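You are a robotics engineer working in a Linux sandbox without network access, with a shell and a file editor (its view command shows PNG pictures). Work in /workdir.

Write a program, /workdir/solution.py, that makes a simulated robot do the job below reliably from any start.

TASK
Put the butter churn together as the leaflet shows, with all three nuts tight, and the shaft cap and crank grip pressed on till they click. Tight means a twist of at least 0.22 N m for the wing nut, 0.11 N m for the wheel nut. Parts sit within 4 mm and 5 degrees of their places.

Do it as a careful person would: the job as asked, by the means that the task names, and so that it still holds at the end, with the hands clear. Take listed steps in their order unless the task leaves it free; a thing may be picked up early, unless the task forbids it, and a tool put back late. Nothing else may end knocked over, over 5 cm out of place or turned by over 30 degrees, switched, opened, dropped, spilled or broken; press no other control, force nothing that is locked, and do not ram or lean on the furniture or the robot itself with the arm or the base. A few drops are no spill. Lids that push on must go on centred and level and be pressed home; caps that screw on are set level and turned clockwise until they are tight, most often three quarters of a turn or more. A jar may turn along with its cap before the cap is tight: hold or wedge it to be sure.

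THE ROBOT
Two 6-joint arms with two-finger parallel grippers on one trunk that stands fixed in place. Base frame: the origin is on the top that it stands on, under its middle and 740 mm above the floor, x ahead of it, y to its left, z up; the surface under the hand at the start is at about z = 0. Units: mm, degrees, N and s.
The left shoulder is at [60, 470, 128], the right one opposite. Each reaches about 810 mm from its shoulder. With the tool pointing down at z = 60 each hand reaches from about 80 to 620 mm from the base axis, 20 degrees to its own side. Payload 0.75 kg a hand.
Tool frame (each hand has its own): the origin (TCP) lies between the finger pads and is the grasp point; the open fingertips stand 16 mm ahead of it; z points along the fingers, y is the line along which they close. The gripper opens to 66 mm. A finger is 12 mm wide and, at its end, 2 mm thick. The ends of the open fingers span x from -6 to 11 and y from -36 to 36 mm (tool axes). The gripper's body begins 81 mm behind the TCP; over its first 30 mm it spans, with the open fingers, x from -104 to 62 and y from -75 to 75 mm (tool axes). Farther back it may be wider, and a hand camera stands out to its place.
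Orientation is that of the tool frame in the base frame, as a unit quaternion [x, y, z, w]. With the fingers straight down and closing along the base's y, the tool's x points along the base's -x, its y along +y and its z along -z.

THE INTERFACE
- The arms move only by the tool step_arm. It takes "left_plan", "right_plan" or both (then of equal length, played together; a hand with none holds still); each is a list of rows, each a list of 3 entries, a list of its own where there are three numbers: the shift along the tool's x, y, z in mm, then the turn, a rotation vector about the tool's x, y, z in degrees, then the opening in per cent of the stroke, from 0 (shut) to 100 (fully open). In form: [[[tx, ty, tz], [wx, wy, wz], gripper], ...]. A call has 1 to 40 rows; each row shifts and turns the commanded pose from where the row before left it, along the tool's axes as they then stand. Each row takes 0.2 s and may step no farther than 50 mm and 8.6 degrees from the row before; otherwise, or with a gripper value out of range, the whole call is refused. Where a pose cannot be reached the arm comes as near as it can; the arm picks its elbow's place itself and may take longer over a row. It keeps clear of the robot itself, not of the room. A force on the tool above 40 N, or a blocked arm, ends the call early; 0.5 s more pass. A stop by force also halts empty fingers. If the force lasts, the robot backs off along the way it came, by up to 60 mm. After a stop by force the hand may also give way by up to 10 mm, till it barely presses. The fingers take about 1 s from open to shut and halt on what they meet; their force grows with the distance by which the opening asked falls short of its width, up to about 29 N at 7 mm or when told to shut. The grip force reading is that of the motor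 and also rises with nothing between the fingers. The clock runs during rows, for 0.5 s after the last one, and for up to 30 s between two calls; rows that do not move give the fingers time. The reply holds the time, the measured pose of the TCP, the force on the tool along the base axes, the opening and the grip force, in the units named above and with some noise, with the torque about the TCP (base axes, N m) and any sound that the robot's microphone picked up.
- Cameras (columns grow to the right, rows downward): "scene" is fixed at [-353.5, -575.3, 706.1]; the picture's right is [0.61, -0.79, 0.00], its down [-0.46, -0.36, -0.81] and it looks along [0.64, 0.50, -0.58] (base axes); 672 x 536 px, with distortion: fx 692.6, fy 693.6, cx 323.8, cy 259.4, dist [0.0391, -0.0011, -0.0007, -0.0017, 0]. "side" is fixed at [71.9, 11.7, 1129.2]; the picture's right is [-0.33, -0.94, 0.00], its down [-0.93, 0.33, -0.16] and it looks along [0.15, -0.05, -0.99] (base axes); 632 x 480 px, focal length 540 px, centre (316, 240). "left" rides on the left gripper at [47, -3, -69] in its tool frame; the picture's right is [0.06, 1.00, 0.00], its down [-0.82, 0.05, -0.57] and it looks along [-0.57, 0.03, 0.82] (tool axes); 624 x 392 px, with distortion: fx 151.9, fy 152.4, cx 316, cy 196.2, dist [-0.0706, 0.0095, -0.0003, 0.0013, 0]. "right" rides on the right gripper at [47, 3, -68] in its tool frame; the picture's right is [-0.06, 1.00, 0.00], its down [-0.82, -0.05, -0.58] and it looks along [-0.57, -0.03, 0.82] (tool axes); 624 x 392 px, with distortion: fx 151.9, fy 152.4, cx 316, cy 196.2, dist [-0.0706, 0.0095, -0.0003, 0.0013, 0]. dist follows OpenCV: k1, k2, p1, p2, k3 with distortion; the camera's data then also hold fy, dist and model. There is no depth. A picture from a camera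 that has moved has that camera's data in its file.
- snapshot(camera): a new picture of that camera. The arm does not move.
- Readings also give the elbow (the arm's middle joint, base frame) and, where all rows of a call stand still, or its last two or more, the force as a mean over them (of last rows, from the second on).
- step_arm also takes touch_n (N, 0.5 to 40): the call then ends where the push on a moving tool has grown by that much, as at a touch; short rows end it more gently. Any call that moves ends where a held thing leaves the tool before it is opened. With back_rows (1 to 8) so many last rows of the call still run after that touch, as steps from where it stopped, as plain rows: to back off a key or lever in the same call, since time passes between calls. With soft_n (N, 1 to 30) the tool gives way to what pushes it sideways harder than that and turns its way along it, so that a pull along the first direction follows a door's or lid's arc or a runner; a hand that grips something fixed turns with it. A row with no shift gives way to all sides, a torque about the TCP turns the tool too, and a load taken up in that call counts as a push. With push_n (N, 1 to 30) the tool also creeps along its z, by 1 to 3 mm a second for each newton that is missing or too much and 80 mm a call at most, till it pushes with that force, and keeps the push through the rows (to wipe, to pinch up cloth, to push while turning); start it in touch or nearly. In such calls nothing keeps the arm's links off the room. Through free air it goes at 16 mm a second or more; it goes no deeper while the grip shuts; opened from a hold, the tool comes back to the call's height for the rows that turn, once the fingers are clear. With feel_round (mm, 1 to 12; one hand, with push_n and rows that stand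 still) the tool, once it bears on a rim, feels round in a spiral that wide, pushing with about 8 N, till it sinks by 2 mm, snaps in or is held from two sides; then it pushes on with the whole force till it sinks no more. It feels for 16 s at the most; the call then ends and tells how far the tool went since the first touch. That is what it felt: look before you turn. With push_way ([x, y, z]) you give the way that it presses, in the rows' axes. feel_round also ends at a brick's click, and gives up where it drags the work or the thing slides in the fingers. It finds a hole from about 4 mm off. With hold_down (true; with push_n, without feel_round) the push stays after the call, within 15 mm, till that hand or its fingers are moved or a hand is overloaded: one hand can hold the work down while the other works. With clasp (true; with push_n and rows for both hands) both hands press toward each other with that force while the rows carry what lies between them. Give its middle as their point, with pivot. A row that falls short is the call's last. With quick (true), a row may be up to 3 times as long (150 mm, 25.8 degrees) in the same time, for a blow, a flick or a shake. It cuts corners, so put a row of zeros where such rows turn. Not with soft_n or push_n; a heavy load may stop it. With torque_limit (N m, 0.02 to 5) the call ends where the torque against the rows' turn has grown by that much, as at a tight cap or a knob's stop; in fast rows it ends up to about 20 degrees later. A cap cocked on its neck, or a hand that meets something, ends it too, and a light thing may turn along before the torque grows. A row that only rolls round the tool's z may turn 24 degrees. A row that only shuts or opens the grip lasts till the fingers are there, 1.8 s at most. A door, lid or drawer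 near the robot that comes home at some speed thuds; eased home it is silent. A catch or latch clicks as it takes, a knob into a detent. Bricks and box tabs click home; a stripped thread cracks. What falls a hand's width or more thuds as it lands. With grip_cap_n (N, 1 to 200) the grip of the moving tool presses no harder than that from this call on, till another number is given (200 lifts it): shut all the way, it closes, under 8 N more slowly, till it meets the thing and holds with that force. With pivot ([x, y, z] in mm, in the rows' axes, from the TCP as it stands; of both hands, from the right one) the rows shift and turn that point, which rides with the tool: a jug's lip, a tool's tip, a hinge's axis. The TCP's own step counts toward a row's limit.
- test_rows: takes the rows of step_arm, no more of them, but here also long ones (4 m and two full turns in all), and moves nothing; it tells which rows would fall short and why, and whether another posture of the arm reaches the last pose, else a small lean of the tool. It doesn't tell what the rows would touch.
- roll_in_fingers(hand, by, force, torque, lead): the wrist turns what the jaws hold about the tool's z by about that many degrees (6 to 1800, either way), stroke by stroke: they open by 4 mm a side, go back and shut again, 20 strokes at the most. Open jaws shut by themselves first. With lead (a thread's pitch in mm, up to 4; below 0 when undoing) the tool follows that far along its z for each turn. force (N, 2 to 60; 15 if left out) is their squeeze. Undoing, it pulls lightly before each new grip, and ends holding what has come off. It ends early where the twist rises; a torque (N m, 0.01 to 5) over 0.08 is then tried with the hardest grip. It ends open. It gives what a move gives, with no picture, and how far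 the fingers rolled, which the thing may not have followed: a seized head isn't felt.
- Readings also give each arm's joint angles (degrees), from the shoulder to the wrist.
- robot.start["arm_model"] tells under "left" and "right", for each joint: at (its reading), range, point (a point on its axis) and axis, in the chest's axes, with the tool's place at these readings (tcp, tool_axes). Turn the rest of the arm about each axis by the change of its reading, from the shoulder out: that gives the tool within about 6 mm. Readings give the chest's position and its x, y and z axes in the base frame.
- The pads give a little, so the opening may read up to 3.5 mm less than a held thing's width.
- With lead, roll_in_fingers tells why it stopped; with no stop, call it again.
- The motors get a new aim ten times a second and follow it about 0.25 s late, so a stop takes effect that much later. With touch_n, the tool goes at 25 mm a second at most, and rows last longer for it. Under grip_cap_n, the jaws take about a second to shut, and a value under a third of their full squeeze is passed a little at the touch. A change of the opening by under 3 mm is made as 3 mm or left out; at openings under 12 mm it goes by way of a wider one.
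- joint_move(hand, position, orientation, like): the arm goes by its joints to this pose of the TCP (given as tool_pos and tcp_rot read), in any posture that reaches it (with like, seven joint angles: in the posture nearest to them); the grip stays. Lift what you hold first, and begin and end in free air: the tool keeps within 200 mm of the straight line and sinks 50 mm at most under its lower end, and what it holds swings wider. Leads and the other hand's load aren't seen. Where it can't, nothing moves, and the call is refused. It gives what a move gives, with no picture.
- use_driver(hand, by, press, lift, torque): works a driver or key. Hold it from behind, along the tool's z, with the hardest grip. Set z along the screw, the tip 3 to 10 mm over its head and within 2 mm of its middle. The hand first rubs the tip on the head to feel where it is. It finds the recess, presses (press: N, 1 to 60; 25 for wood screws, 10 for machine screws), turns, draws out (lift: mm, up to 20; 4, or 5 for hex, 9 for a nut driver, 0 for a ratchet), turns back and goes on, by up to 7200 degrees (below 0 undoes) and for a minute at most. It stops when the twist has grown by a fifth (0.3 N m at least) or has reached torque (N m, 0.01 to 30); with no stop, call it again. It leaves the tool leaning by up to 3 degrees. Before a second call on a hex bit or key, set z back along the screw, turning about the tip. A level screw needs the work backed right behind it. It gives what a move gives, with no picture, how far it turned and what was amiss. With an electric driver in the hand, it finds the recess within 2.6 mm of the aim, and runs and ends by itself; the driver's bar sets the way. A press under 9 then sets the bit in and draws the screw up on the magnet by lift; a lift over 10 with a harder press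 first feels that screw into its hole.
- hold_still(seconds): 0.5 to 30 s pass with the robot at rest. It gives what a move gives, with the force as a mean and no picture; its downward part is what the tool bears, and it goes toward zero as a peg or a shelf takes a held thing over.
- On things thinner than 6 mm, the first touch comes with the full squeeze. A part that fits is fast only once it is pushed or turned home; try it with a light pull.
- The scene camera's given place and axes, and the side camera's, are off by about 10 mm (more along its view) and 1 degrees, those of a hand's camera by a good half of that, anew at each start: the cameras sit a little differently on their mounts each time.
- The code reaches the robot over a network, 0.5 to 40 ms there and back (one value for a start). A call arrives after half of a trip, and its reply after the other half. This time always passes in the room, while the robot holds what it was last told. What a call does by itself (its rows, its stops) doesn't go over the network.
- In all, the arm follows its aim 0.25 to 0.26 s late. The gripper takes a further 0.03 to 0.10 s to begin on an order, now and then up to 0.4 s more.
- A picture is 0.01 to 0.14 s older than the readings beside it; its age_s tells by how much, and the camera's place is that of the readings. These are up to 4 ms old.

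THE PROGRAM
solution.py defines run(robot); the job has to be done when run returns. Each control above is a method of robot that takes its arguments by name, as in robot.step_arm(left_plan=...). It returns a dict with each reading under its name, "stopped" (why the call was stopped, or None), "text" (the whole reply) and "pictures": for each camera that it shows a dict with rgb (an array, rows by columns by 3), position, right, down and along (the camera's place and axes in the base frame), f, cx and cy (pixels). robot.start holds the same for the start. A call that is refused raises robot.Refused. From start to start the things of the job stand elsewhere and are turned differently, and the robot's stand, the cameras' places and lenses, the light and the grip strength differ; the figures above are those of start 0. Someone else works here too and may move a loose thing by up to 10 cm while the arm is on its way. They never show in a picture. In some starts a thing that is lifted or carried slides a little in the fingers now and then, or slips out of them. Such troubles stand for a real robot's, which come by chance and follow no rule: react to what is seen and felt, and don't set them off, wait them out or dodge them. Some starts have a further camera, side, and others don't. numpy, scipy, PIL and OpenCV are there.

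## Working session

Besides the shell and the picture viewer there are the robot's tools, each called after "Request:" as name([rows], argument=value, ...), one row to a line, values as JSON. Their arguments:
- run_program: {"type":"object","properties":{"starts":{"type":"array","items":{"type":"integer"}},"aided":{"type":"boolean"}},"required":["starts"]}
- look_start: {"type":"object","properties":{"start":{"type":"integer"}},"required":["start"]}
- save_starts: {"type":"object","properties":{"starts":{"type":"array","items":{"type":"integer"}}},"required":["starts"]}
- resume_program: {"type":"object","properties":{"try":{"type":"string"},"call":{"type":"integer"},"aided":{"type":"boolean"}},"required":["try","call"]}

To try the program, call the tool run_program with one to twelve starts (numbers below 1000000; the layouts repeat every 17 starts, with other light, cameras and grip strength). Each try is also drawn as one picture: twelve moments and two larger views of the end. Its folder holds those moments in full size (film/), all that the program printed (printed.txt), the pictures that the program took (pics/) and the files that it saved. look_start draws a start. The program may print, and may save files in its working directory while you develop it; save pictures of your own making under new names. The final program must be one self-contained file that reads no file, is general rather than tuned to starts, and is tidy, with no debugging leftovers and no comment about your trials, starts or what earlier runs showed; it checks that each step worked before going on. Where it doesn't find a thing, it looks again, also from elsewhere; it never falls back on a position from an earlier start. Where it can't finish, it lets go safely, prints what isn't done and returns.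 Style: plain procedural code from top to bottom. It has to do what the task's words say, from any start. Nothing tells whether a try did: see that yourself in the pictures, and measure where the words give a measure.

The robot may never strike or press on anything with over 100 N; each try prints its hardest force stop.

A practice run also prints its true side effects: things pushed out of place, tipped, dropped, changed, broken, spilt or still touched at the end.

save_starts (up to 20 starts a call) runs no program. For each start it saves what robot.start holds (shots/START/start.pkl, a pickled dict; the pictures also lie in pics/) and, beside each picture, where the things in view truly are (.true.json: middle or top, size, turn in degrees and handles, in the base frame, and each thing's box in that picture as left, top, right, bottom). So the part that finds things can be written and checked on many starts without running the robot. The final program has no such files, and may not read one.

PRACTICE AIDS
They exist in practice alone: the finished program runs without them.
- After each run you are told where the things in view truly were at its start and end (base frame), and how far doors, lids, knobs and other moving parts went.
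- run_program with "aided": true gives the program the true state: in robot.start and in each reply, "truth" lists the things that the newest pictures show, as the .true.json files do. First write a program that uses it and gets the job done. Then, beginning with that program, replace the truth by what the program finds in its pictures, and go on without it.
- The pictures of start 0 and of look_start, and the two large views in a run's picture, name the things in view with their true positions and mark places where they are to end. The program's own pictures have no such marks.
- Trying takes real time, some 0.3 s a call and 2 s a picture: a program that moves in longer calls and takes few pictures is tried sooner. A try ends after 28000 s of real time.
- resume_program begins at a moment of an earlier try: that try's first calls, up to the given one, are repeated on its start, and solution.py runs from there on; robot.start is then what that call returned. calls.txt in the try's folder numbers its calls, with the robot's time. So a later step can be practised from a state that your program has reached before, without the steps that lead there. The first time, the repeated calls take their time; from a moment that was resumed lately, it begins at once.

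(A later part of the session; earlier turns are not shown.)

```bash
cd /workdir; cat src/d_shapes.py src/e_fit.py
```

```text
# ---------------------------------------------------------------- the parts' shapes

def circle(radius, at=(0, 0)):
    a = np.linspace(0, 2 * np.pi, 97)[:-1]
    return np.c_[np.cos(a), np.sin(a)] * radius + at


def rounded(length, width, corner=0.0):
    """Outline of a rectangle with round corners."""
    quarter = circle(corner)[:25:4] + [length / 2 - corner, width / 2 - corner]
    return np.vstack([quarter, quarter[::-1] * [-1, 1], -quarter, quarter[::-1] * [1, -1]])


def repeated(piece, count):
    """Outline made of a piece that repeats round the middle."""
    return np.vstack([np.array(piece) @ rot_z(360 * k / count)[:2, :2].T for k in range(count)])


def filled(outlines, cell):
    """A raster of the area within some outlines, with the origin in its middle."""
    half = int(max(abs(o).max() for o in outlines) / cell) + 3
    raster = np.zeros((2 * half + 1, 2 * half + 1), np.uint8)
    for outline in outlines:
        cv2.fillPoly(raster, [np.round((outline[:, ::-1] / cell + half) * 16).astype(np.int32)], 1, shift=4)
    return raster, half


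def joined(*outlines):
    raster, half = filled(outlines, 0.1)
    contour = cv2.findContours(raster, cv2.RETR_EXTERNAL, cv2.CHAIN_APPROX_NONE)[0][0]
    return (cv2.approxPolyDP(contour, 1.2, True)[:, 0, ::-1] - half) * 0.1


def slab(outline, low, high, hole=False, axes=np.eye(3), rims=(True, True)):
    """An outline drawn out between two heights."""
    raster, half = filled([outline], 0.25)
    depth = cv2.distanceTransform(raster, cv2.DIST_L2, 3) - cv2.distanceTransform(1 - raster, cv2.DIST_L2, 3)
    return Record(outline=outline, low=low, high=high, hole=hole, axes=axes, rims=rims, depth=depth * 0.25, half=half,
                  profile=None)


def turned(profile, at=(0, 0), hole=False, rims=(True, True)):
    """A round piece, from its radius at rising heights."""
    profile = np.array(profile, float)
    return Record(profile=profile, at=np.array(at, float), low=profile[0, 0], high=profile[-1, 0], hole=hole,
                  axes=np.eye(3), rims=rims)


def disc(radius, low, high, at=(0, 0), hole=False, rims=(True, True)):
    return turned([(low, radius), (high, radius)], at, hole, rims)


def depth_in(piece, points):
    """How far points lie inside a piece; negative outside."""
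    local = points @ piece.axes
    if piece.profile is None:
        index = np.clip(np.round(local[:, :2] / 0.25).astype(int) + piece.half, 0, 2 * piece.half)
        across = piece.depth[index[:, 0], index[:, 1]]
    else:
        across = np.interp(local[:, 2], *piece.profile.T) - norm(local[:, :2] - piece.at)
    return across if piece.hole else np.minimum(across, np.minimum(local[:, 2] - piece.low, piece.high - local[:, 2]))


def inside(shape, points):
    solid = np.zeros(len(points), bool)
    near = np.flatnonzero((norm(points[:, :2]) < shape.radius) & (points[:, 2] > 0) & (points[:, 2] < shape.height))
    points = points[near]
    for piece in shape.pieces:
        if piece.hole:
            solid[near] &= ~((depth_in(piece, points) > -0.4) & (points[:, 2] >= piece.low) & (points[:, 2] <= piece.high))
        else:
            solid[near] |= depth_in(piece, points) > 0.4
    return solid


def along_outline(outline, spacing):
    """Evenly spaced points of an outline, with its direction there."""
    closed = np.vstack([outline, outline[:1]])
    run = np.r_[0, np.cumsum(norm(np.diff(closed, axis=0)))]
    marks = np.arange(0.4, run[-1] - 0.3, spacing)
    ahead, behind = (np.c_[np.interp(marks + d, run, closed[:, 0]), np.interp(marks + d, run, closed[:, 1])] for d in (0.3, -0.3))
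    return (ahead + behind) / 2, (ahead - behind) / norm(ahead - behind)[:, None]


def make_shape(pieces, spacing, period=0, clear=False):
    """A part's edges (point, direction), round flanks (axis point, radius, slope) and balls. period: its symmetry."""
    edges, flanks, balls = [np.zeros((0, 6))], [np.zeros((0, 5))], []
    for piece in pieces:
        round_piece = piece.profile is not None
        rims = [circle(r, piece.at) for r in piece.profile[[0, -1], 1]] if round_piece else [piece.outline] * 2
        for outline, z, shown in zip(rims, (piece.low, piece.high), piece.rims):
            xy, way = along_outline(outline, min(spacing, np.ptp(outline) / 6))
            if shown:
                edges.append(np.c_[np.c_[xy, np.full(len(xy), z)] @ piece.axes.T, np.c_[way, 0 * way[:, 0]] @ piece.axes.T])
        if piece.hole:
            continue
        levels = np.arange(piece.low + 1, piece.high - 0.9, spacing)
        if round_piece:
            radii = [np.interp(levels + d, *piece.profile.T) for d in (0, 0.5, -0.5)]
            flanks.append(np.c_[np.tile(piece.at, (len(levels), 1)), levels, radii[0], radii[1] - radii[2]])
        elif len(piece.outline) == 4:
            edges += [np.c_[np.tile(corner, (len(levels), 1)), levels, np.tile(UP, (len(levels), 1))] for corner in piece.outline]
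        widest = circle(piece.profile[:, 1].max(), piece.at) if round_piece else piece.outline
        if np.ptp(widest, axis=0).max() < 16:
            balls.append(rod((*widest.mean(0), piece.low + 2), (*widest.mean(0), piece.high - 2), np.ptp(widest[:, 0]) / 2))
        else:
            xy = along_outline(widest, 7)[0]
            for z in np.arange(piece.high - 1, piece.low, -14):
                balls.append(np.c_[np.c_[xy, np.full(len(xy), z)] @ piece.axes.T, np.full(len(xy), 1.5)])
    edges, balls = np.vstack(edges), np.vstack(balls)
    return Record(pieces=pieces, clear=clear, edges=edges, flanks=np.vstack(flanks), balls=balls, period=period,
                  radius=(norm(balls[:, :2]) + balls[:, 3]).max() + 2.5, height=max((p.high for p in pieces if p.axes[2, 2] > 0.9)) + 10)


def square(side):
    return repeated([(side / 2, side / 2)], 4)


def gear(teeth, root, tip, root_width, middle_width, tip_width):
    flank = np.array([(root, root_width / 2), (0.45 * root + 0.55 * tip, middle_width / 2), (tip, tip_width / 2)])
    return repeated(np.vstack([flank * [1, -1], flank[::-1]]), teeth)


STUD, AXLE, CORK_HOLE, CRANK = 72.0, 50.0, -33.0, 29.0
TOP, BOTTOM, NEITHER = (False, True), (True, False), (False, False)


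def make_shapes():
    ends = ((STUD, 0), (-STUD, 0))
    wing = np.array([(7.5, 3), (15.7, 6.2), (18, 15.5), (17.2, 18.2), (14, 19.8), (10.5, 19.4), (6.5, 11)])
    return {
        "base": make_shape([slab(rounded(190, 130, 14), 0, 10), disc(59, 10, 15.5, rims=TOP), disc(55, 10, 15.5, hole=True, rims=TOP)]
                           + [piece for at in ends for piece in (
                               disc(7, 10, 13, at, rims=TOP), disc(3.7, 13, 148, at, rims=TOP))], 5, 180),
        "jar": make_shape([disc(52, 0, 112), disc(49, 4, 112, hole=True, rims=TOP), disc(11, 4, 31.5, rims=TOP),
                           disc(6.6, 30, 31.5, hole=True, rims=TOP)], 5, clear=True),
        "holder": make_shape([disc(22, 0, 26)], 3),
        "shaft": make_shape([disc(3.5, 0, 25, rims=BOTTOM), disc(9, 25, 29), slab(square(8), 29, 94, rims=NEITHER),
                             disc(3.5, 96, 136, rims=NEITHER), slab(square(5), 136, 151, rims=NEITHER),
                             disc(2, 152, 158, rims=TOP)], 2, 90),
        "paddle": make_shape([slab(repeated([(10.8, -3), (40.8, -3), (40.8, 3), (10.8, 3), (10.8, 10.8)], 4), 0, 30),
                              slab(square(8.7), 0, 30, hole=True, rims=TOP)], 3, 90),
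        "seal": make_shape([disc(48, 0, 11, rims=BOTTOM), disc(55, 11, 14), disc(43.4, 0, 14, hole=True)], 4),
        "lid": make_shape([slab(joined(circle(58.3), rounded(172, 30, 8), circle(15, (0, AXLE))), 0, 14), disc(12, 14, 26),
                           disc(3.7, 14, 47, (0, AXLE)), disc(2.7, 47, 55, (0, AXLE), rims=TOP), disc(3.9, 0, 26, hole=True, rims=TOP),
                           disc(9.6, 0, 14, (0, CORK_HOLE), True, TOP)] + [disc(4.6, 0, 14, at, True, TOP) for at in ends], 4, 360),
        "wing nut": make_shape([disc(7.8, 0, 11.3), slab(wing, -2, 2, axes=rot_x(90)), slab(wing * [-1, 1], -2, 2, axes=rot_x(90)),
                                disc(4.4, 0, 11.3, hole=True)], 1.2, 180),
        "cork": make_shape([turned([(0, 8.2), (2, 9.2), (11, 9.2)], rims=BOTTOM), disc(12.9, 11, 25.3)], 1.5),
        "pinion": make_shape([slab(gear(10, 9, 13.8, 3.8, 3, 1.5) @ rot_z(18)[:2, :2].T, 0, 9.7), disc(8, 9.7, 16, rims=TOP),
                              slab(square(5.9), 0, 16, hole=True, rims=TOP)], 1.2, 180),
        "cap": make_shape([turned([(0, 8), (12.5, 8), (14.2, 7.2)])], 1.2),
        "spacer": make_shape([disc(9.4, 0, 12), disc(4.4, 0, 12, hole=True)], 1.2),
        "wheel": make_shape([slab(gear(32, 35.5, 40.3, 5, 3.4, 1.4) @ rot_z(5.625)[:2, :2].T, 0, 10, rims=TOP), disc(11, 10, 19),
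                             disc(7, 10, 12, (CRANK, 0), rims=TOP), disc(2.8, 12, 27, (CRANK, 0), rims=TOP),
                             disc(3.9, 0, 19, hole=True, rims=TOP)], 2, 360),
        "wheel nut": make_shape([disc(7.8, 0, 11, rims=BOTTOM), slab(repeated([polar(12.2, 0)[:2], polar(11, 22.5)[:2]], 8), 11, 21.5)], 1.2, 45),
        "grip": make_shape([turned([(0, 7.5), (24, 7.5), (29, 8.5), (36, 10.2), (42, 10.3), (45.5, 9.5), (47.5, 7.5), (48, 5)], rims=BOTTOM),
                            disc(3.5, 0, 15, hole=True, rims=BOTTOM)], 1.5),
        "wheel from afar": make_shape([disc(38.5, 0, 10, rims=TOP), disc(11, 10, 19), disc(7, 10, 12, (CRANK, 0), rims=TOP),
                                       disc(2.8, 12, 27, (CRANK, 0), rims=TOP)], 3, 360),
        "pinion from afar": make_shape([disc(12.3, 0, 9.7), disc(8, 9.7, 16, rims=TOP)], 2),
        "wheel nut from afar": make_shape([disc(7.8, 0, 11, rims=BOTTOM), disc(11.7, 11, 21.5)], 2),
        "crank pin": make_shape([disc(7, 10, 12, (CRANK, 0), rims=TOP), disc(2.8, 12, 27, (CRANK, 0), rims=TOP)], 1, 360),
        "shaft's top": make_shape([slab(square(5), 136, 151, rims=NEITHER), disc(2, 152, 158, rims=TOP)], 1, 90),
        "pinion's hole": make_shape([disc(8, 9.7, 16, rims=NEITHER), slab(square(5.9), 0, 16, hole=True, rims=TOP)], 0.5, 90),
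    }


# ---------------------------------------------------------------- fitting shapes to the edges in pictures

RAY_STEPS = np.r_[0.8, 1.6, 2.5, 4:30:2, 30:130:5]
ON_TABLE = np.array([1, 1, 0, 0, 0, 1.0])


def edge_maps(view):
    """The products of the picture's colour slopes, in units of its noise."""
    if not hasattr(view, "slopes"):
        image = blur(np.sqrt(view.rgb.astype(np.float32) + 3), 0.8)
        grey = image.mean(2, keepdims=True)
        image = grey + 1.6 * (image - grey)
        du, dv = cv2.Scharr(image, cv2.CV_32F, 1, 0), cv2.Scharr(image, cv2.CV_32F, 0, 1)
        slopes = np.dstack([(du * du).sum(2), (du * dv).sum(2), (dv * dv).sum(2)])
        noise = np.percentile(slopes[..., 0] + slopes[..., 2], 35)
        view.slopes = slopes / np.float32(max(noise, 3.0))
    return view.slopes


def unseen(view, points, solids):
    """Which points are off the picture, or behind the fingers or some solids (shape, place, axes)."""
    pixels = project(view, points)
    hidden = (pixels < 3).any(1) | (pixels > np.array(view.rgb.shape[1::-1]) - 4).any(1)
    way = view.eye - points
    length = norm(way)[:, None]
    marks = (points[:, None] + (way / length)[:, None] * np.minimum(RAY_STEPS, length)[..., None]).reshape(-1, 3)
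    for shape, p, axes in solids:
        if not shape.clear:
            hidden |= inside(shape, (marks - p) @ axes).reshape(len(points), -1).any(1)
    x, y, z = np.moveaxis((view.eye - (way / length)[:, None] * np.minimum(np.arange(16, 110, 3), length)[..., None] - view.p) @ view.axes, 2, 0)
    back, out = 16 - z, abs(y) - view.opening / 2
    return hidden | ((back > -1.5) & (abs(x - PAD) < 6.5 + 0.25 * back) & (out > -0.7) & (out < 4.5 + 0.27 * back)).any(1)


def seen_edges(view, shape, p, axes, others=()):
    """Points and directions, in the part's axes, of the edges that this view should show."""
    eye = (view.eye - p) @ axes
    points, ways = [shape.edges[:, :3]], [shape.edges[:, 3:]]
    middle, radius, slope = shape.flanks[:, :3], shape.flanks[:, 3], shape.flanks[:, 4]
    to_eye = eye - middle
    cosine = (radius + slope * to_eye[:, 2]) / np.maximum(norm(to_eye[:, :2]), 1e-6)
    shows = abs(cosine) < 0.9
    for side in (1, -1):
        a = np.arctan2(to_eye[shows, 1], to_eye[shows, 0]) + side * np.arccos(cosine[shows])
        out = np.c_[np.cos(a), np.sin(a), 0 * a]
        points.append(middle[shows] + out * radius[shows, None])
        ways.append(UP + out * slope[shows, None])
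    points, ways = np.vstack(points), np.vstack(ways)
    solids = [(shape, p, axes)] + [(part.shape, part.p, part.axes) for part in others]
    shown = ~unseen(view, points @ axes.T + p, solids)
    return points[shown], ways[shown]


def edge_tracks(views, shape, p, axes, others, pivot, basis):
    """For each view: pixels and normals of the edges, and how the pixels move with the part's six freedoms."""
    tracks = []
    for view in views:
        points, ways = seen_edges(view, shape, p, axes, others)
        points, ways = points @ axes.T + p, ways @ axes.T
        pixels = project(view, points)
        tangent = project(view, points + 0.1 * ways) - pixels
        scale = 0.1 * view.matrix[0, 0] / norm(points - view.eye)
        long = norm(tangent) > 0.3 * scale
        points, pixels, tangent = points[long], pixels[long], tangent[long] / norm(tangent[long])[:, None]
        shifts = [0.1 * b for b in basis.T] + [np.cross(0.1 * DEG * b, points - pivot) for b in basis.T]
        motion = np.stack([project(view, points + s) - pixels for s in shifts], 2) / 0.1
        if len(points):
            tracks.append((edge_maps(view), pixels, tangent[:, ::-1] * [1, -1], motion))
    return tracks


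def across_edges(slopes, pixels, normals):
    """Squared slope across and along the edges, at pixels (..., edge, 2)."""
    s = sample(slopes, pixels)
    u, v = normals.T
    across = s[..., 0] * u * u + 2 * s[..., 1] * u * v + s[..., 2] * v * v
    return np.maximum(across, 0), np.maximum(s[..., 0] + s[..., 2] - across, 0)


def edge_support(tracks, steps):
    """How well the pictures bear out the edges, from 0 to about 1, after each of these steps."""
    total, count = 0, 0
    for slopes, pixels, normals, motion in tracks:
        some = np.s_[::max(len(pixels) * len(steps) // 400000, 1)]
        shifted = pixels[some] + np.einsum("nuk,hk->hnu", motion[some], steps)
        across, along = across_edges(slopes, shifted, normals[some])
        support = (across - along) / (across + along + 6) * (0.6 + 0.4 * across / (across + 150))
        total, count = total + support.mean(1) * len(pixels), count + len(pixels)
    return total / max(count, 1) + np.zeros(len(steps))


def edge_misfits(tracks, reach):
    """Distance to the picture's edge along each normal, its weight, and how it changes with the six freedoms."""
    offsets = np.arange(-reach - 1, reach + 1.1, 0.5)
    misfits, weights, changes = [], [], []
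    for slopes, pixels, normals, motion in tracks:
        across, along = across_edges(slopes, pixels + offsets[:, None, None] * normals, normals)
        strength = np.sqrt(across)
        peaks = (strength[2:-2] >= strength[1:-3]) & (strength[2:-2] > strength[3:-1]) & (across[2:-2] > along[2:-2])
        merit = peaks * np.sqrt(strength[2:-2]) * np.exp(-0.5 * (offsets[2:-2, None] / (0.6 * reach)) ** 2)
        best, each = merit.argmax(0) + 2, np.arange(len(pixels))
        three = [strength[best + d, each] for d in (-2, 0, 2)]
        misfits.append(offsets[best] + np.clip(peak_offset(three), -0.5, 0.5))
        weights.append((merit.max(0) > 0) * three[1] ** 2 / (three[1] ** 2 + 12))
        changes.append(np.einsum("nu,nuk->nk", normals, motion))
    return np.concatenate(misfits), np.concatenate(weights), np.vstack(changes)


def fit(views, shape, p, axes, spread, others=(), pivot=None, basis=np.eye(3), search=True):
    """Fits a shape to the views, starting from a pose that is known to within spread (3 mm, 3 degrees along basis).

    Gives place, axes and the edges' support."""
    spread, total = np.array(spread, float), np.zeros(6)
    pivot = p if pivot is None else pivot
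    widest = 3 + spread[3:].argmax()
    if spread[widest] > 10:
        angles = np.linspace(-1, 1, 2 * int(spread[widest] / 14 + 0.5) + 1)
        turns = [rot(a * spread[widest] * basis[:, widest - 3]) for a in angles]
        spread[widest] = 6
        fits = [fit(views, shape, pivot + turn @ (p - pivot), turn @ axes, spread, others, pivot, basis) for turn in turns]
        return fits[int(np.argmax([support for _, _, support in fits] - 0.02 * angles ** 2))]
    free = spread > 0
    dice = np.random.default_rng(0)
    for stage in ((1.0, 0.25) if search else ()) + (None,) * 5:
        tracks = edge_tracks(views, shape, p, axes, others, pivot, basis)
        if sum(len(track[1]) for track in tracks) < 12:
            return p, axes, 0.0
        if stage:
            steps = dice.uniform(-1.5, 1.5, (1500, 6)) * spread * stage
            for shrink in (0.25, 0.1, 0):
                merit = edge_support(tracks, steps) - 0.01 * (((total + steps)[:, free] / spread[free]) ** 2).sum(1)
                best = steps[np.argsort(-merit)[:10]]
                steps = np.vstack([best, np.repeat(best, 30, 0) + dice.normal(0, shrink * stage, (300, 6)) * spread])
            step = best[0]
        else:
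            misfit, weight, change = edge_misfits(tracks, 2)
            step = np.zeros(6)
            for _ in range(3):
                w = weight / (1 + ((misfit - change @ step) / 0.5) ** 2) / 1.5 ** 2
                a = change[:, free]
                step[free] = np.linalg.solve(a.T @ (a * w[:, None]) + np.diag(spread[free] ** -2),
                                             a.T @ (w * misfit) - total[free] / spread[free] ** 2)
        total += step
        turn = rot(basis @ step[3:])
        p, axes, pivot = pivot + turn @ (p - pivot) + basis @ step[:3], turn @ axes, pivot + basis @ step[:3]
    return p, axes, float(edge_support(tracks, step[None])[0])
```

```bash
cd /workdir; cat src/f_hands.py src/g_handle.py
```

```text
# ---------------------------------------------------------------- fine moves

SWINGING = np.array([1, 0, 0, 1, 0, 1], bool)


def jacobian(q):
    """Shift (mm) and turn (degrees) of the tool for each degree of each joint."""
    p, axes, _ = forward(q)
    moves = [forward(q + 0.01 * unit) for unit in np.eye(6)]
    return np.array([np.r_[p1 - p, rot_vector(axes1 @ axes.T)] for p1, axes1, _ in moves]).T / 0.01


def settle(arm, p, axes, tolerance=0.5, point=np.zeros(3), back=10 * UP, tries=6):
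    """Comes to a pose again and again along the same way, till a point of the tool is in place within tolerance.

    Each joint then rests on the same side of its friction, and stays there when the tool goes on along that way."""
    if not within_reach(arm, p, axes, 604, 3):
        raise Trouble("the %s arm does not reach there" % arm.name)
    goal = joints_for(arm, p, axes)
    retreat = np.where(SWINGING, 0, joints_for(arm, p + back, axes) - goal)
    swing = np.where(SWINGING, 0.9, 0)
    if norm(goal - arm.settled[0]) > 25:
        arm.settled = goal, -sag(goal) - SLACK * np.sign(retreat + swing)
    lead = arm.settled[1]
    for _ in range(tries):
        aim = goal + lead
        drive(arm, [aim + retreat + swing, aim + retreat + swing, aim + retreat, aim + retreat / 2, aim], 6)
        lead = np.clip(lead + 0.8 * (goal - arm.q) + sag(goal), -5, 5) - sag(goal)
        miss = arm.p + arm.axes @ point - p - axes @ point
        along = miss @ back / norm(back)
        if norm(miss) ** 2 - along ** 2 < tolerance ** 2 and abs(along) < 1 + 2 * tolerance:
            break
    arm.settled = goal, lead
    return miss


def shift(arm, by, turn=(0, 0, 0), about=None, step=4.0, still=0, **options):
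    """Moves the aim by so much, leaving its lead on the arm as it is; the turn is in base axes, about a point."""
    about = arm.p if about is None else about
    count = int(max(norm(by) / 12, norm(turn) / 7)) + 1
    aims = []
    for t in np.linspace(0, 1, count + 1)[1:]:
        swung = rot(t * np.array(turn, float))
        aims.append(arm.aim - arm.q + joints_for(arm, about + t * np.array(by) + swung @ (arm.p - about), swung @ arm.axes))
    return drive(arm, aims, step, still, **options)


def move_to(arm, p, axes=None, step=20.0):
    """Goes along a straight line."""
    return follow(arm, line_of(arm, arm.p, arm.axes, p, arm.axes if axes is None else axes), step)


def strain(arm, force, at):
    """How far the joints' aims must lead for the tool to push with a force at a point."""
    return jacobian(arm.q).T @ np.r_[force * 1e-3, np.cross(at - arm.p, force) * 1e-3 * DEG] / DEG / STIFFNESS


# ---------------------------------------------------------------- looking closely

def view_poses(arm, target, toward, distance):
    """Tool poses from which the camera sees the target from that direction, the handiest first."""
    eye, poses = target + distance * toward, []
    out = bearing(target - arm.shoulder)
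    for yaw in range(-150, 151, 30):
        for pitch in (0, 20, 40, 60):
            axes = facing(out + yaw, 0)
            axes = rot_z(out) @ rot_y(-pitch) @ rot_z(-out) @ axes
            x, y, z = -toward @ axes @ arm.mount_axes
            p = eye - axes @ (arm.mount + arm.errors[14:17])
            if z > 0.6 and -0.8 < y / z < -0.1 and p[2] > 40 and within_reach(arm, p, axes, 590):
                q = joints_for(arm, p, axes)
                poses.append((abs(q - arm.q) @ [1, 1, 1, 0.5, 0.5, 0.3] + 150 * (1 - z) + 0.3 * abs(q[3]), p, axes))
    return [pose[1:] for pose in sorted(poses, key=lambda pose: pose[0])]


def look_from(arm, target, azimuths, elevations, distances):
    """A picture of the target from the first of these places that the arm can get to, or None."""
    balls, load = obstacles(arm), load_balls(arm)
    for distance in distances:
        for azimuth in azimuths:
            for elevation in elevations:
                toward = polar(np.cos(elevation * DEG), azimuth, np.sin(elevation * DEG))
                for p, axes in view_poses(arm, target, toward, distance)[:5]:
                    q = joints_for(arm, p, axes)
                    path = clearance(arm, q, balls, load=load) > 16 and route(arm, arm.q, q)
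                    if path and not follow(arm, path, 45):
                        if not arm.aim_known:
                            reset_aim(arm)
                        return look(arm)
    return None


def look_round(arm, target, distance, elevations, sides):
    """Pictures of the target from these sides, counted from the side of the arm's shoulder."""
    home = bearing(arm.shoulder - target)
    views = [look_from(arm, target, home + side + np.array([0, 20, -20, -side]), elevations, distance * np.array([1, 1.3, 1.8]))
             for side in sides]
    return [view for view in views if view]


def nearest_arm(p):
    return min(world.arms, key=lambda arm: norm(arm.shoulder - p))


def park(arm):
    travel(arm, at_height(arm.shoulder + polar(250, 0), 260), facing(0))
    if not arm.aim_known:
        reset_aim(arm)


def make_way(arm):
    """Parks the other arm."""
    for other in world.arms:
        if other is not arm and norm(other.p - other.shoulder - polar(250, 0, 130)) > 40:
            park(other)



# ---------------------------------------------------------------- taking parts and setting them down

# How each upright part is taken: radius and height of the point between the pads, the lowest level for the
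# fingertips, the width there, and the bearings of the closing line.
ALL_ROUND = range(0, 180, 15)
GRIPS = {
    "jar": (50.5, 97, 82, 3, range(0, 360, 15)),
    "shaft": (0, 124, 110, 7, ALL_ROUND),
    "paddle": (27, 23, 15, 6, range(0, 360, 90)),
    "seal": (49.2, 12, 3, 11.6, range(0, 360, 15)),
    "lid": (0, 21, 16, 24, ALL_ROUND),
    "wing nut": (0, 9, 5, 15.6, [90]),
    "cork": (0, 19, 13, 26, ALL_ROUND),
    "pinion": (0, 6, 2.5, 26.5, range(18, 180, 36)),
    "cap": (0, 8, 3, 16, ALL_ROUND),
    "spacer": (0, 7, 2.5, 19, ALL_ROUND),
    "wheel": (0, 15, 11.5, 22, ALL_ROUND),
    "wheel nut": (0, 16, 9, 22.6, np.arange(22.5, 180, 45)),
    "grip": (0, 39, 28, 20.6, ALL_ROUND),
}
# For a part on its side: the height along its axis at which it is taken, and the width there.
LYING_GRIPS = {"wing nut": (15.5, 36), "grip": (38, 20.6)}
# How far the hand can lean over when it stands a part up, and from what tilt the part then rights itself.
LEANS = {"wing nut": (46, 25), "grip": (58, 3)}
PITCHES, LYING_PITCHES, ROLLS = (0, 15, -15, 30, -30), (0, 20, -20, 30, -30, 39, -39), (0, 7, -7)


def named(name, slot=0):
    return [part for part in world.parts if part.name == name][slot]


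def upright(part):
    return part.axes[2, 2] > 0.9


def middle(part):
    return part.p + part.axes[:, 2] * (part.shape.height - 10) / 2


def grasps(part, pitches, rolls=(0,)):
    """The ways to take a part: pose of the tool, the point between the pads and the part's width there."""
    if upright(part):
        radius, height, floor, width, bearings = GRIPS[part.name]
        own = bearing(part.axes[:, 0])
        spots = [(part.p + part.axes @ polar(radius, b, height), own + b + 90 * (part.name == "paddle")) for b in bearings]
        floor += part.p[2]
    else:
        height, width = LYING_GRIPS[part.name]
        spots, floor = [(part.p + height * part.axes[:, 2], bearing(part.axes[:, 2]) + 90)], 1.5
    top = part.p[2] + (part.shape.balls @ np.r_[part.axes[2], 1]).max()
    wings = part.axes[:, 0] * (part.name == "wing nut")
    for point, closing in spots:
        for yaw in (closing + 90, closing - 90):
            slope = 0.8 * np.arcsin(wings[2]) / DEG * np.sign(wings @ polar(1, yaw + 90))
            for pitch in pitches:
                for roll in rolls:
                    axes = rot_z(yaw) @ rot_x(slope + roll) @ facing(0, pitch)
                    tip = floor + 5 * abs(axes[2, 0]) + (width / 2 + 2) * abs(axes[2, 1])
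                    beyond = max((point[2] - tip) / -axes[2, 2], 2.5)
                    p = point + axes @ [-PAD, 0, beyond - 16]
                    yield Record(p=p, axes=axes, point=point, width=width, opening=width + 16, pitch=pitch, roll=roll,
                                 rise=max(top - tip, 0) + 16, in_hand=(part.p - p) @ axes, in_hand_axes=axes.T @ part.axes)


def strain_of_pose(arm, p, axes, rise, opening, balls, margin):
    """How awkward it is to come down to a pose from above; None if it cannot be done."""
    if not (within_reach(arm, p, axes, 598) and within_reach(arm, p + rise * UP, axes, 598)):
        return None
    q = joints_for(arm, p, axes)
    gap = clearance(arm, q, balls, opening)
    if gap > margin:
        gap = min(gap, clearance(arm, joints_for(arm, p + rise * UP, axes), balls, opening))
    if gap < margin:
        return None
    stretch = norm(p - WRIST * axes[:, 2] - arm.shoulder)
    return 0.05 * abs(q[5]) + 0.1 * abs(q[3]) + 0.5 * max(stretch - 575, 0) + 1.5 * max(14 - gap, 0)


def pegs(part):
    """The balls of a part's axle or pin, which the hand must keep off."""
    balls = part.shape.balls
    return balls[(part.name in ("lid", "wheel")) & (balls[:, 2] > 15) & (norm(balls[:, :2]) > 20)]


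def ranked_grasps(arm, part, pitches, rolls=(0,)):
    balls, ranked = np.vstack([things(but=part), moved(pegs(part), part.p, part.axes)]), []
    for grasp in grasps(part, pitches, rolls):
        cost = strain_of_pose(arm, grasp.p, grasp.axes, grasp.rise + 10, grasp.opening, balls, 3 if part.p[2] < 9 else 0)
        if cost is not None:
            grasp.cost = cost + 0.6 * abs(grasp.pitch) + 2 * abs(grasp.roll)
            ranked.append(grasp)
    return sorted(ranked, key=lambda grasp: grasp.cost)


def holding_pose(hold, p, axes):
    """The tool's pose that puts a held part at this pose."""
    tool = axes @ hold.in_hand_axes.T
    return p - tool @ hold.in_hand, tool


def neighbours(part, within=130):
    return [other for other in world.parts if other is not getattr(part, "stands_for", part) and other.found
            and norm((other.p - part.p)[:2]) < within]


def refit(part, views, spread=3.0):
    """Fits a resting part to some views; gives the support. A lying wing nut may have rolled onto a wing."""
    yaw = 2 * spread if part.shape.period or not upright(part) else 0
    roll = 8 * (part.name == "wing nut" and not upright(part))
    part.p, part.axes, support = fit(views, part.shape, part.p, part.axes, [spread, spread, 0, roll, 0, yaw], neighbours(part),
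                                     middle(part), rot_z(bearing(part.axes[:, 2])))
    return support


def carry_along(arm):
    """Updates the held part's pose from the tool's."""
    part = arm.held
    part.p, part.axes = arm.p + arm.axes @ part.in_hand, arm.axes @ part.in_hand_axes


def take(arm, part, grasp):
    """Takes a part with the grasp, as it lies now, and lifts it a little."""
    make_way(arm)
    set_fingers(arm, grasp.opening)
    p, axes = holding_pose(grasp, part.p, part.axes)
    travel(arm, p + (grasp.rise + 10) * UP, axes)
    views = [look(arm)]
    support = refit(part, views)
    note('hover', part.name, arm.name, grasp.pitch, '%.2f' % support)
    if support < 0.2:
        raise Trouble("the %s is not where it was" % part.name)
    p, axes = holding_pose(grasp, part.p, part.axes)
    settle(arm, p + grasp.rise * UP, axes, 0.9, tries=3)
    shift(arm, p - arm.p, step=8)
    if abs(p[2] - arm.p[2]) > 1.2:
        shift(arm, (p[2] - arm.p[2]) * UP)
    part.support = refit(part, views + [look(arm)], 1.5)
    set_fingers(arm, 0)
    note('at grasp', (arm.p - p) @ axes, '%.2f' % part.support, 'opening', arm.opening, grasp.width)
    if not grasp.width - 6 < arm.opening < grasp.width + 4:
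        set_fingers(arm, grasp.opening)
        move_to(arm, arm.p + (grasp.rise + 10) * UP)
        raise Trouble("the fingers have not got hold of the %s" % part.name)
    arm.held, part.grasp, part.width, part.in_holder = part, grasp, grasp.width, False
    part.in_hand, part.in_hand_axes = (part.p - arm.p) @ arm.axes, arm.axes.T @ part.axes
    part.pinch = (grasp.point - grasp.p) @ grasp.axes
    part.in_hand[1] = grasp.in_hand[1]
    move_to(arm, arm.p + 30 * UP, step=8)
    part.support = measure_hold(arm, look(arm))


def measure_hold(arm, view):
    """Finds how the held part sits in the fingers, where it may have slid; gives the support."""
    part = arm.held
    p, axes = view.p + view.axes @ part.in_hand, view.axes @ part.in_hand_axes
    pinch, turns = view.p + view.axes @ part.pinch, part.shape.period > 0 or part.name in ("jar", "seal")
    best = fit([view], part.shape, p, axes, [1.5, 1.5, 0.3, 1.5, 2, 3 * turns], (), pinch, view.axes)
    note('hold', part.name, (best[0] - p) @ view.axes, rot_vector(axes.T @ best[1]) @ part.in_hand_axes.T, best[2])
    if best[2] < 0.85 * part.support:
        slid = fit([view], part.shape, p, axes, [3, 1.5, 3, 3, 22, 6 * turns], (), pinch, view.axes)
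        note('  slid?', (slid[0] - p) @ view.axes, rot_vector(axes.T @ slid[1]) @ part.in_hand_axes.T, slid[2], seen(part.name))
        best = slid if slid[2] > best[2] + 0.08 else best
    part.in_hand, part.in_hand_axes = (best[0] - view.p) @ view.axes, view.axes.T @ best[1]
    carry_along(arm)
    return best[2]


def has_slid(part):
    """Tells whether a held part has tilted in the fingers; its grasp is then taken to be as it is now."""
    slid = part.in_hand_axes[:, 2] @ part.grasp.in_hand_axes[:, 2] < np.cos(5 * DEG)
    if slid:
        part.grasp = Record(**{**vars(part.grasp), "in_hand": part.in_hand, "in_hand_axes": part.in_hand_axes})
    return slid


def relax(arm):
    """Takes the strain out of the arm where it stands."""
    drive(arm, [arm.q - sag(arm.q)], 4)


def let_go(arm):
    part = arm.held
    carry_along(arm)
    relax(arm)
    set_fingers(arm, part.grasp.opening)
    arm.held = None
    move_to(arm, arm.p + (part.grasp.rise + 10) * UP, step=10)


def footprint(part):
    return moved(part.shape.balls, part.p, part.axes) * [1, 1, 0, 1]


def free_spots(part, keep_off):
    """Spots of the table with room for a part, the roomy and near ones first."""
    spots = MAP[::8, ::8].reshape(-1, 3).astype(float)
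    reach = np.min([norm((spots - arm.shoulder)[:, :2]) for arm in world.arms], 0)
    spots = np.array([spot for spot in spots[(reach > 240) & (reach < 545)] if cv2.pointPolygonTest(world.table, spot[:2], False) > 0])
    balls = np.vstack([footprint(other) for other in world.parts if other.found and other is not part] + list(keep_off)
                      + [TRUNK[TRUNK[:, 2] < 120] + [0, 0, 0, 25], world.leaflet_balls + [0, 0, 0, 25]])
    spare = np.array([(norm(balls[:, :2] - spot[:2]) - balls[:, 3]).min() for spot in spots])
    spare -= part.shape.radius if upright(part) else part.shape.height - 10
    order = np.argsort(0.15 * norm(spots - part.p) - np.minimum(spare, 55))
    return spots[order][spare[order] > 14]


def tilt_left(part, grasp):
    """How far from upright a part still is when the hand leans over as far as it can; 90 if it would not stand then."""
    most, steady = LEANS.get(part.name, (46, 15))
    tilt = max(np.arccos(np.clip(-grasp.in_hand_axes[2, 2], -1, 1)) / DEG - most, 0)
    return tilt if tilt < steady else 90


def set_down_poses(part, grasp, spot):
    """Poses of a held part on the table at a spot: upright if it can be, or else as it lay."""
    tilt, way = tilt_left(part, grasp), np.cross(UP, grasp.in_hand_axes[2])
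    if tilt < 90:
        spot, axes = spot + 7.6 * np.sin(tilt * DEG) * UP, rot(way / max(norm(way), 1e-9) * tilt)
    else:
        spot, axes = spot + (grasp.p + grasp.axes @ grasp.in_hand)[2] * UP, grasp.axes @ grasp.in_hand_axes
    return [(spot, rot_z(yaw) @ axes) for yaw in range(0, 360, 20)]


def handy_poses(arm, part, grasp, spot, balls):
    """The four handiest poses in which an arm can set a part down at a spot."""
    poses = [(strain_of_pose(arm, *holding_pose(grasp, p, axes), grasp.rise + 14, grasp.opening, balls, 4), n, p, axes)
             for n, (p, axes) in enumerate(set_down_poses(part, grasp, spot))]
    return [pose[2:] for pose in sorted(pose for pose in poses if pose[0] is not None)[:4]]


def at_rest(part, p, axes):
    """The part as it will rest once it is let go at this pose."""
    if axes[2, 2] > 0.9:
        p, axes = at_height(p, 0), rot_z(bearing(axes[:, 0]))
    return Record(**{**vars(part), "p": p, "axes": axes, "stands_for": part})


def plan_shifting(part, spots, suits):
    """An arm and a grasp with which a part can be brought to one of the spots so that it suits there, and its pose."""
    choices = [(tilt_left(part, grasp) // 8, grasp.cost, arm.name, n, arm, grasp) for arm in world.arms
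               for n, grasp in enumerate(ranked_grasps(arm, part, PITCHES if upright(part) else LYING_PITCHES, ROLLS))]
    balls, tried = things(but=part), {}
    for *_, arm, grasp in sorted(choices):
        kind = arm.name, grasp.pitch, grasp.roll, round(grasp.in_hand_axes[0, 2])
        tried[kind] = tried.get(kind, 0) + 1
        if tried[kind] > 2:
            continue
        for spot in [spot for spot in spots if norm((spot - arm.shoulder)[:2]) < 585 + 3 * abs(grasp.pitch)][:25]:
            for p, axes in handy_poses(arm, part, grasp, spot, balls):
                if suits(at_rest(part, p, axes)):
                    return arm, grasp, p, axes
    return None


def set_down(arm, p, axes):
    """Sets the held part down on the table at a pose, and looks where it has come to rest."""
    part = arm.held
    tool = holding_pose(part.grasp, p, axes)[1]
    travel(arm, p - tool @ part.in_hand + 30 * UP, tool)
    measure_hold(arm, look(arm))
    if has_slid(part):
        raise Trouble("the %s has slid in the fingers" % part.name)
    tool_p = p - tool @ part.in_hand
    settle(arm, tool_p + 14 * UP, tool, 2, tries=1)
    shift(arm, (tool_p[2] - arm.p[2] - 2) * UP)
    note('set down', arm.p - tool_p, arm.force)
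    let_go(arm)
    rest = at_rest(part, p, axes)
    part.p, part.axes = at_height(part.p, rest.p[2]), rest.axes
    support = refit(part, [look(arm)], 4)
    note('rests', part.p, '%.2f' % support, seen(part.name))


def shift_part(part, arm, grasp, p, axes):
    """Takes a part and sets it down elsewhere on the table."""
    note('shift', part.name, arm.name, grasp.pitch, grasp.roll, part.p, '->', p, axes[:, 2])
    take(arm, part, grasp)
    set_down(arm, p, axes)


def put_back(arm):
    """Sets the held part down on a free spot near by."""
    part, base = arm.held, named("base")
    carry_along(arm)
    if norm((part.p - base.p)[:2]) < 90:
        follow(arm, raised(arm, arm.q, arm.p[2] + max(190 - part.p[2], 15)) or [arm.q], 8)
    measure_hold(arm, look(arm))
    has_slid(part)
    balls = things()
    for spot in free_spots(part, [np.array([np.r_[base.p, 110]])]):
        for p, axes in handy_poses(arm, part, part.grasp, spot, balls):
            if route(arm, arm.q, joints_for(arm, *holding_pose(part.grasp, p + 30 * UP, axes)), 7):
                note('put back', part.name, p)
                return set_down(arm, p, axes)
    raise Trouble("there is no room to set the %s down" % part.name)


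def clear_away(part, keep_off):
    """Sets a part down out of the way, within the working arm's reach if it can be."""
    examine(part)
    spots = free_spots(part, keep_off)
    plan = (plan_shifting(part, [spot for spot in spots if norm((spot - world.worker.shoulder)[:2]) < 550], lambda rest: True)
            or plan_shifting(part, spots, lambda rest: True))
    if plan:
        shift_part(part, *plan)
    return bool(plan)


def can_be_taken(part):
    """Whether a hand can take a part so that it can then stand upright."""
    pitches = (0, 15, -15) if upright(part) else LYING_PITCHES
    return any(tilt_left(part, grasp) < 90 for arm in world.arms for grasp in ranked_grasps(arm, part, pitches, ROLLS))


def make_room(part):
    """Clears away a loose part that keeps the hands from this one; tells whether there was one."""
    loose = sorted((other for other in neighbours(part) if other.name in GRIPS and not other.fitted and not other.in_holder),
                   key=lambda other: norm(other.p - part.p))
    for group in [[other] for other in loose] + [loose]:
        everything, world.parts = world.parts, [other for other in world.parts if not any(other is one for one in group)]
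        freed = can_be_taken(part)
        world.parts = everything
        if freed and any(clear_away(other, [np.array([np.r_[part.p, 90], np.r_[named("base").p, 140]])]) for other in group):
            return True
    return False
```

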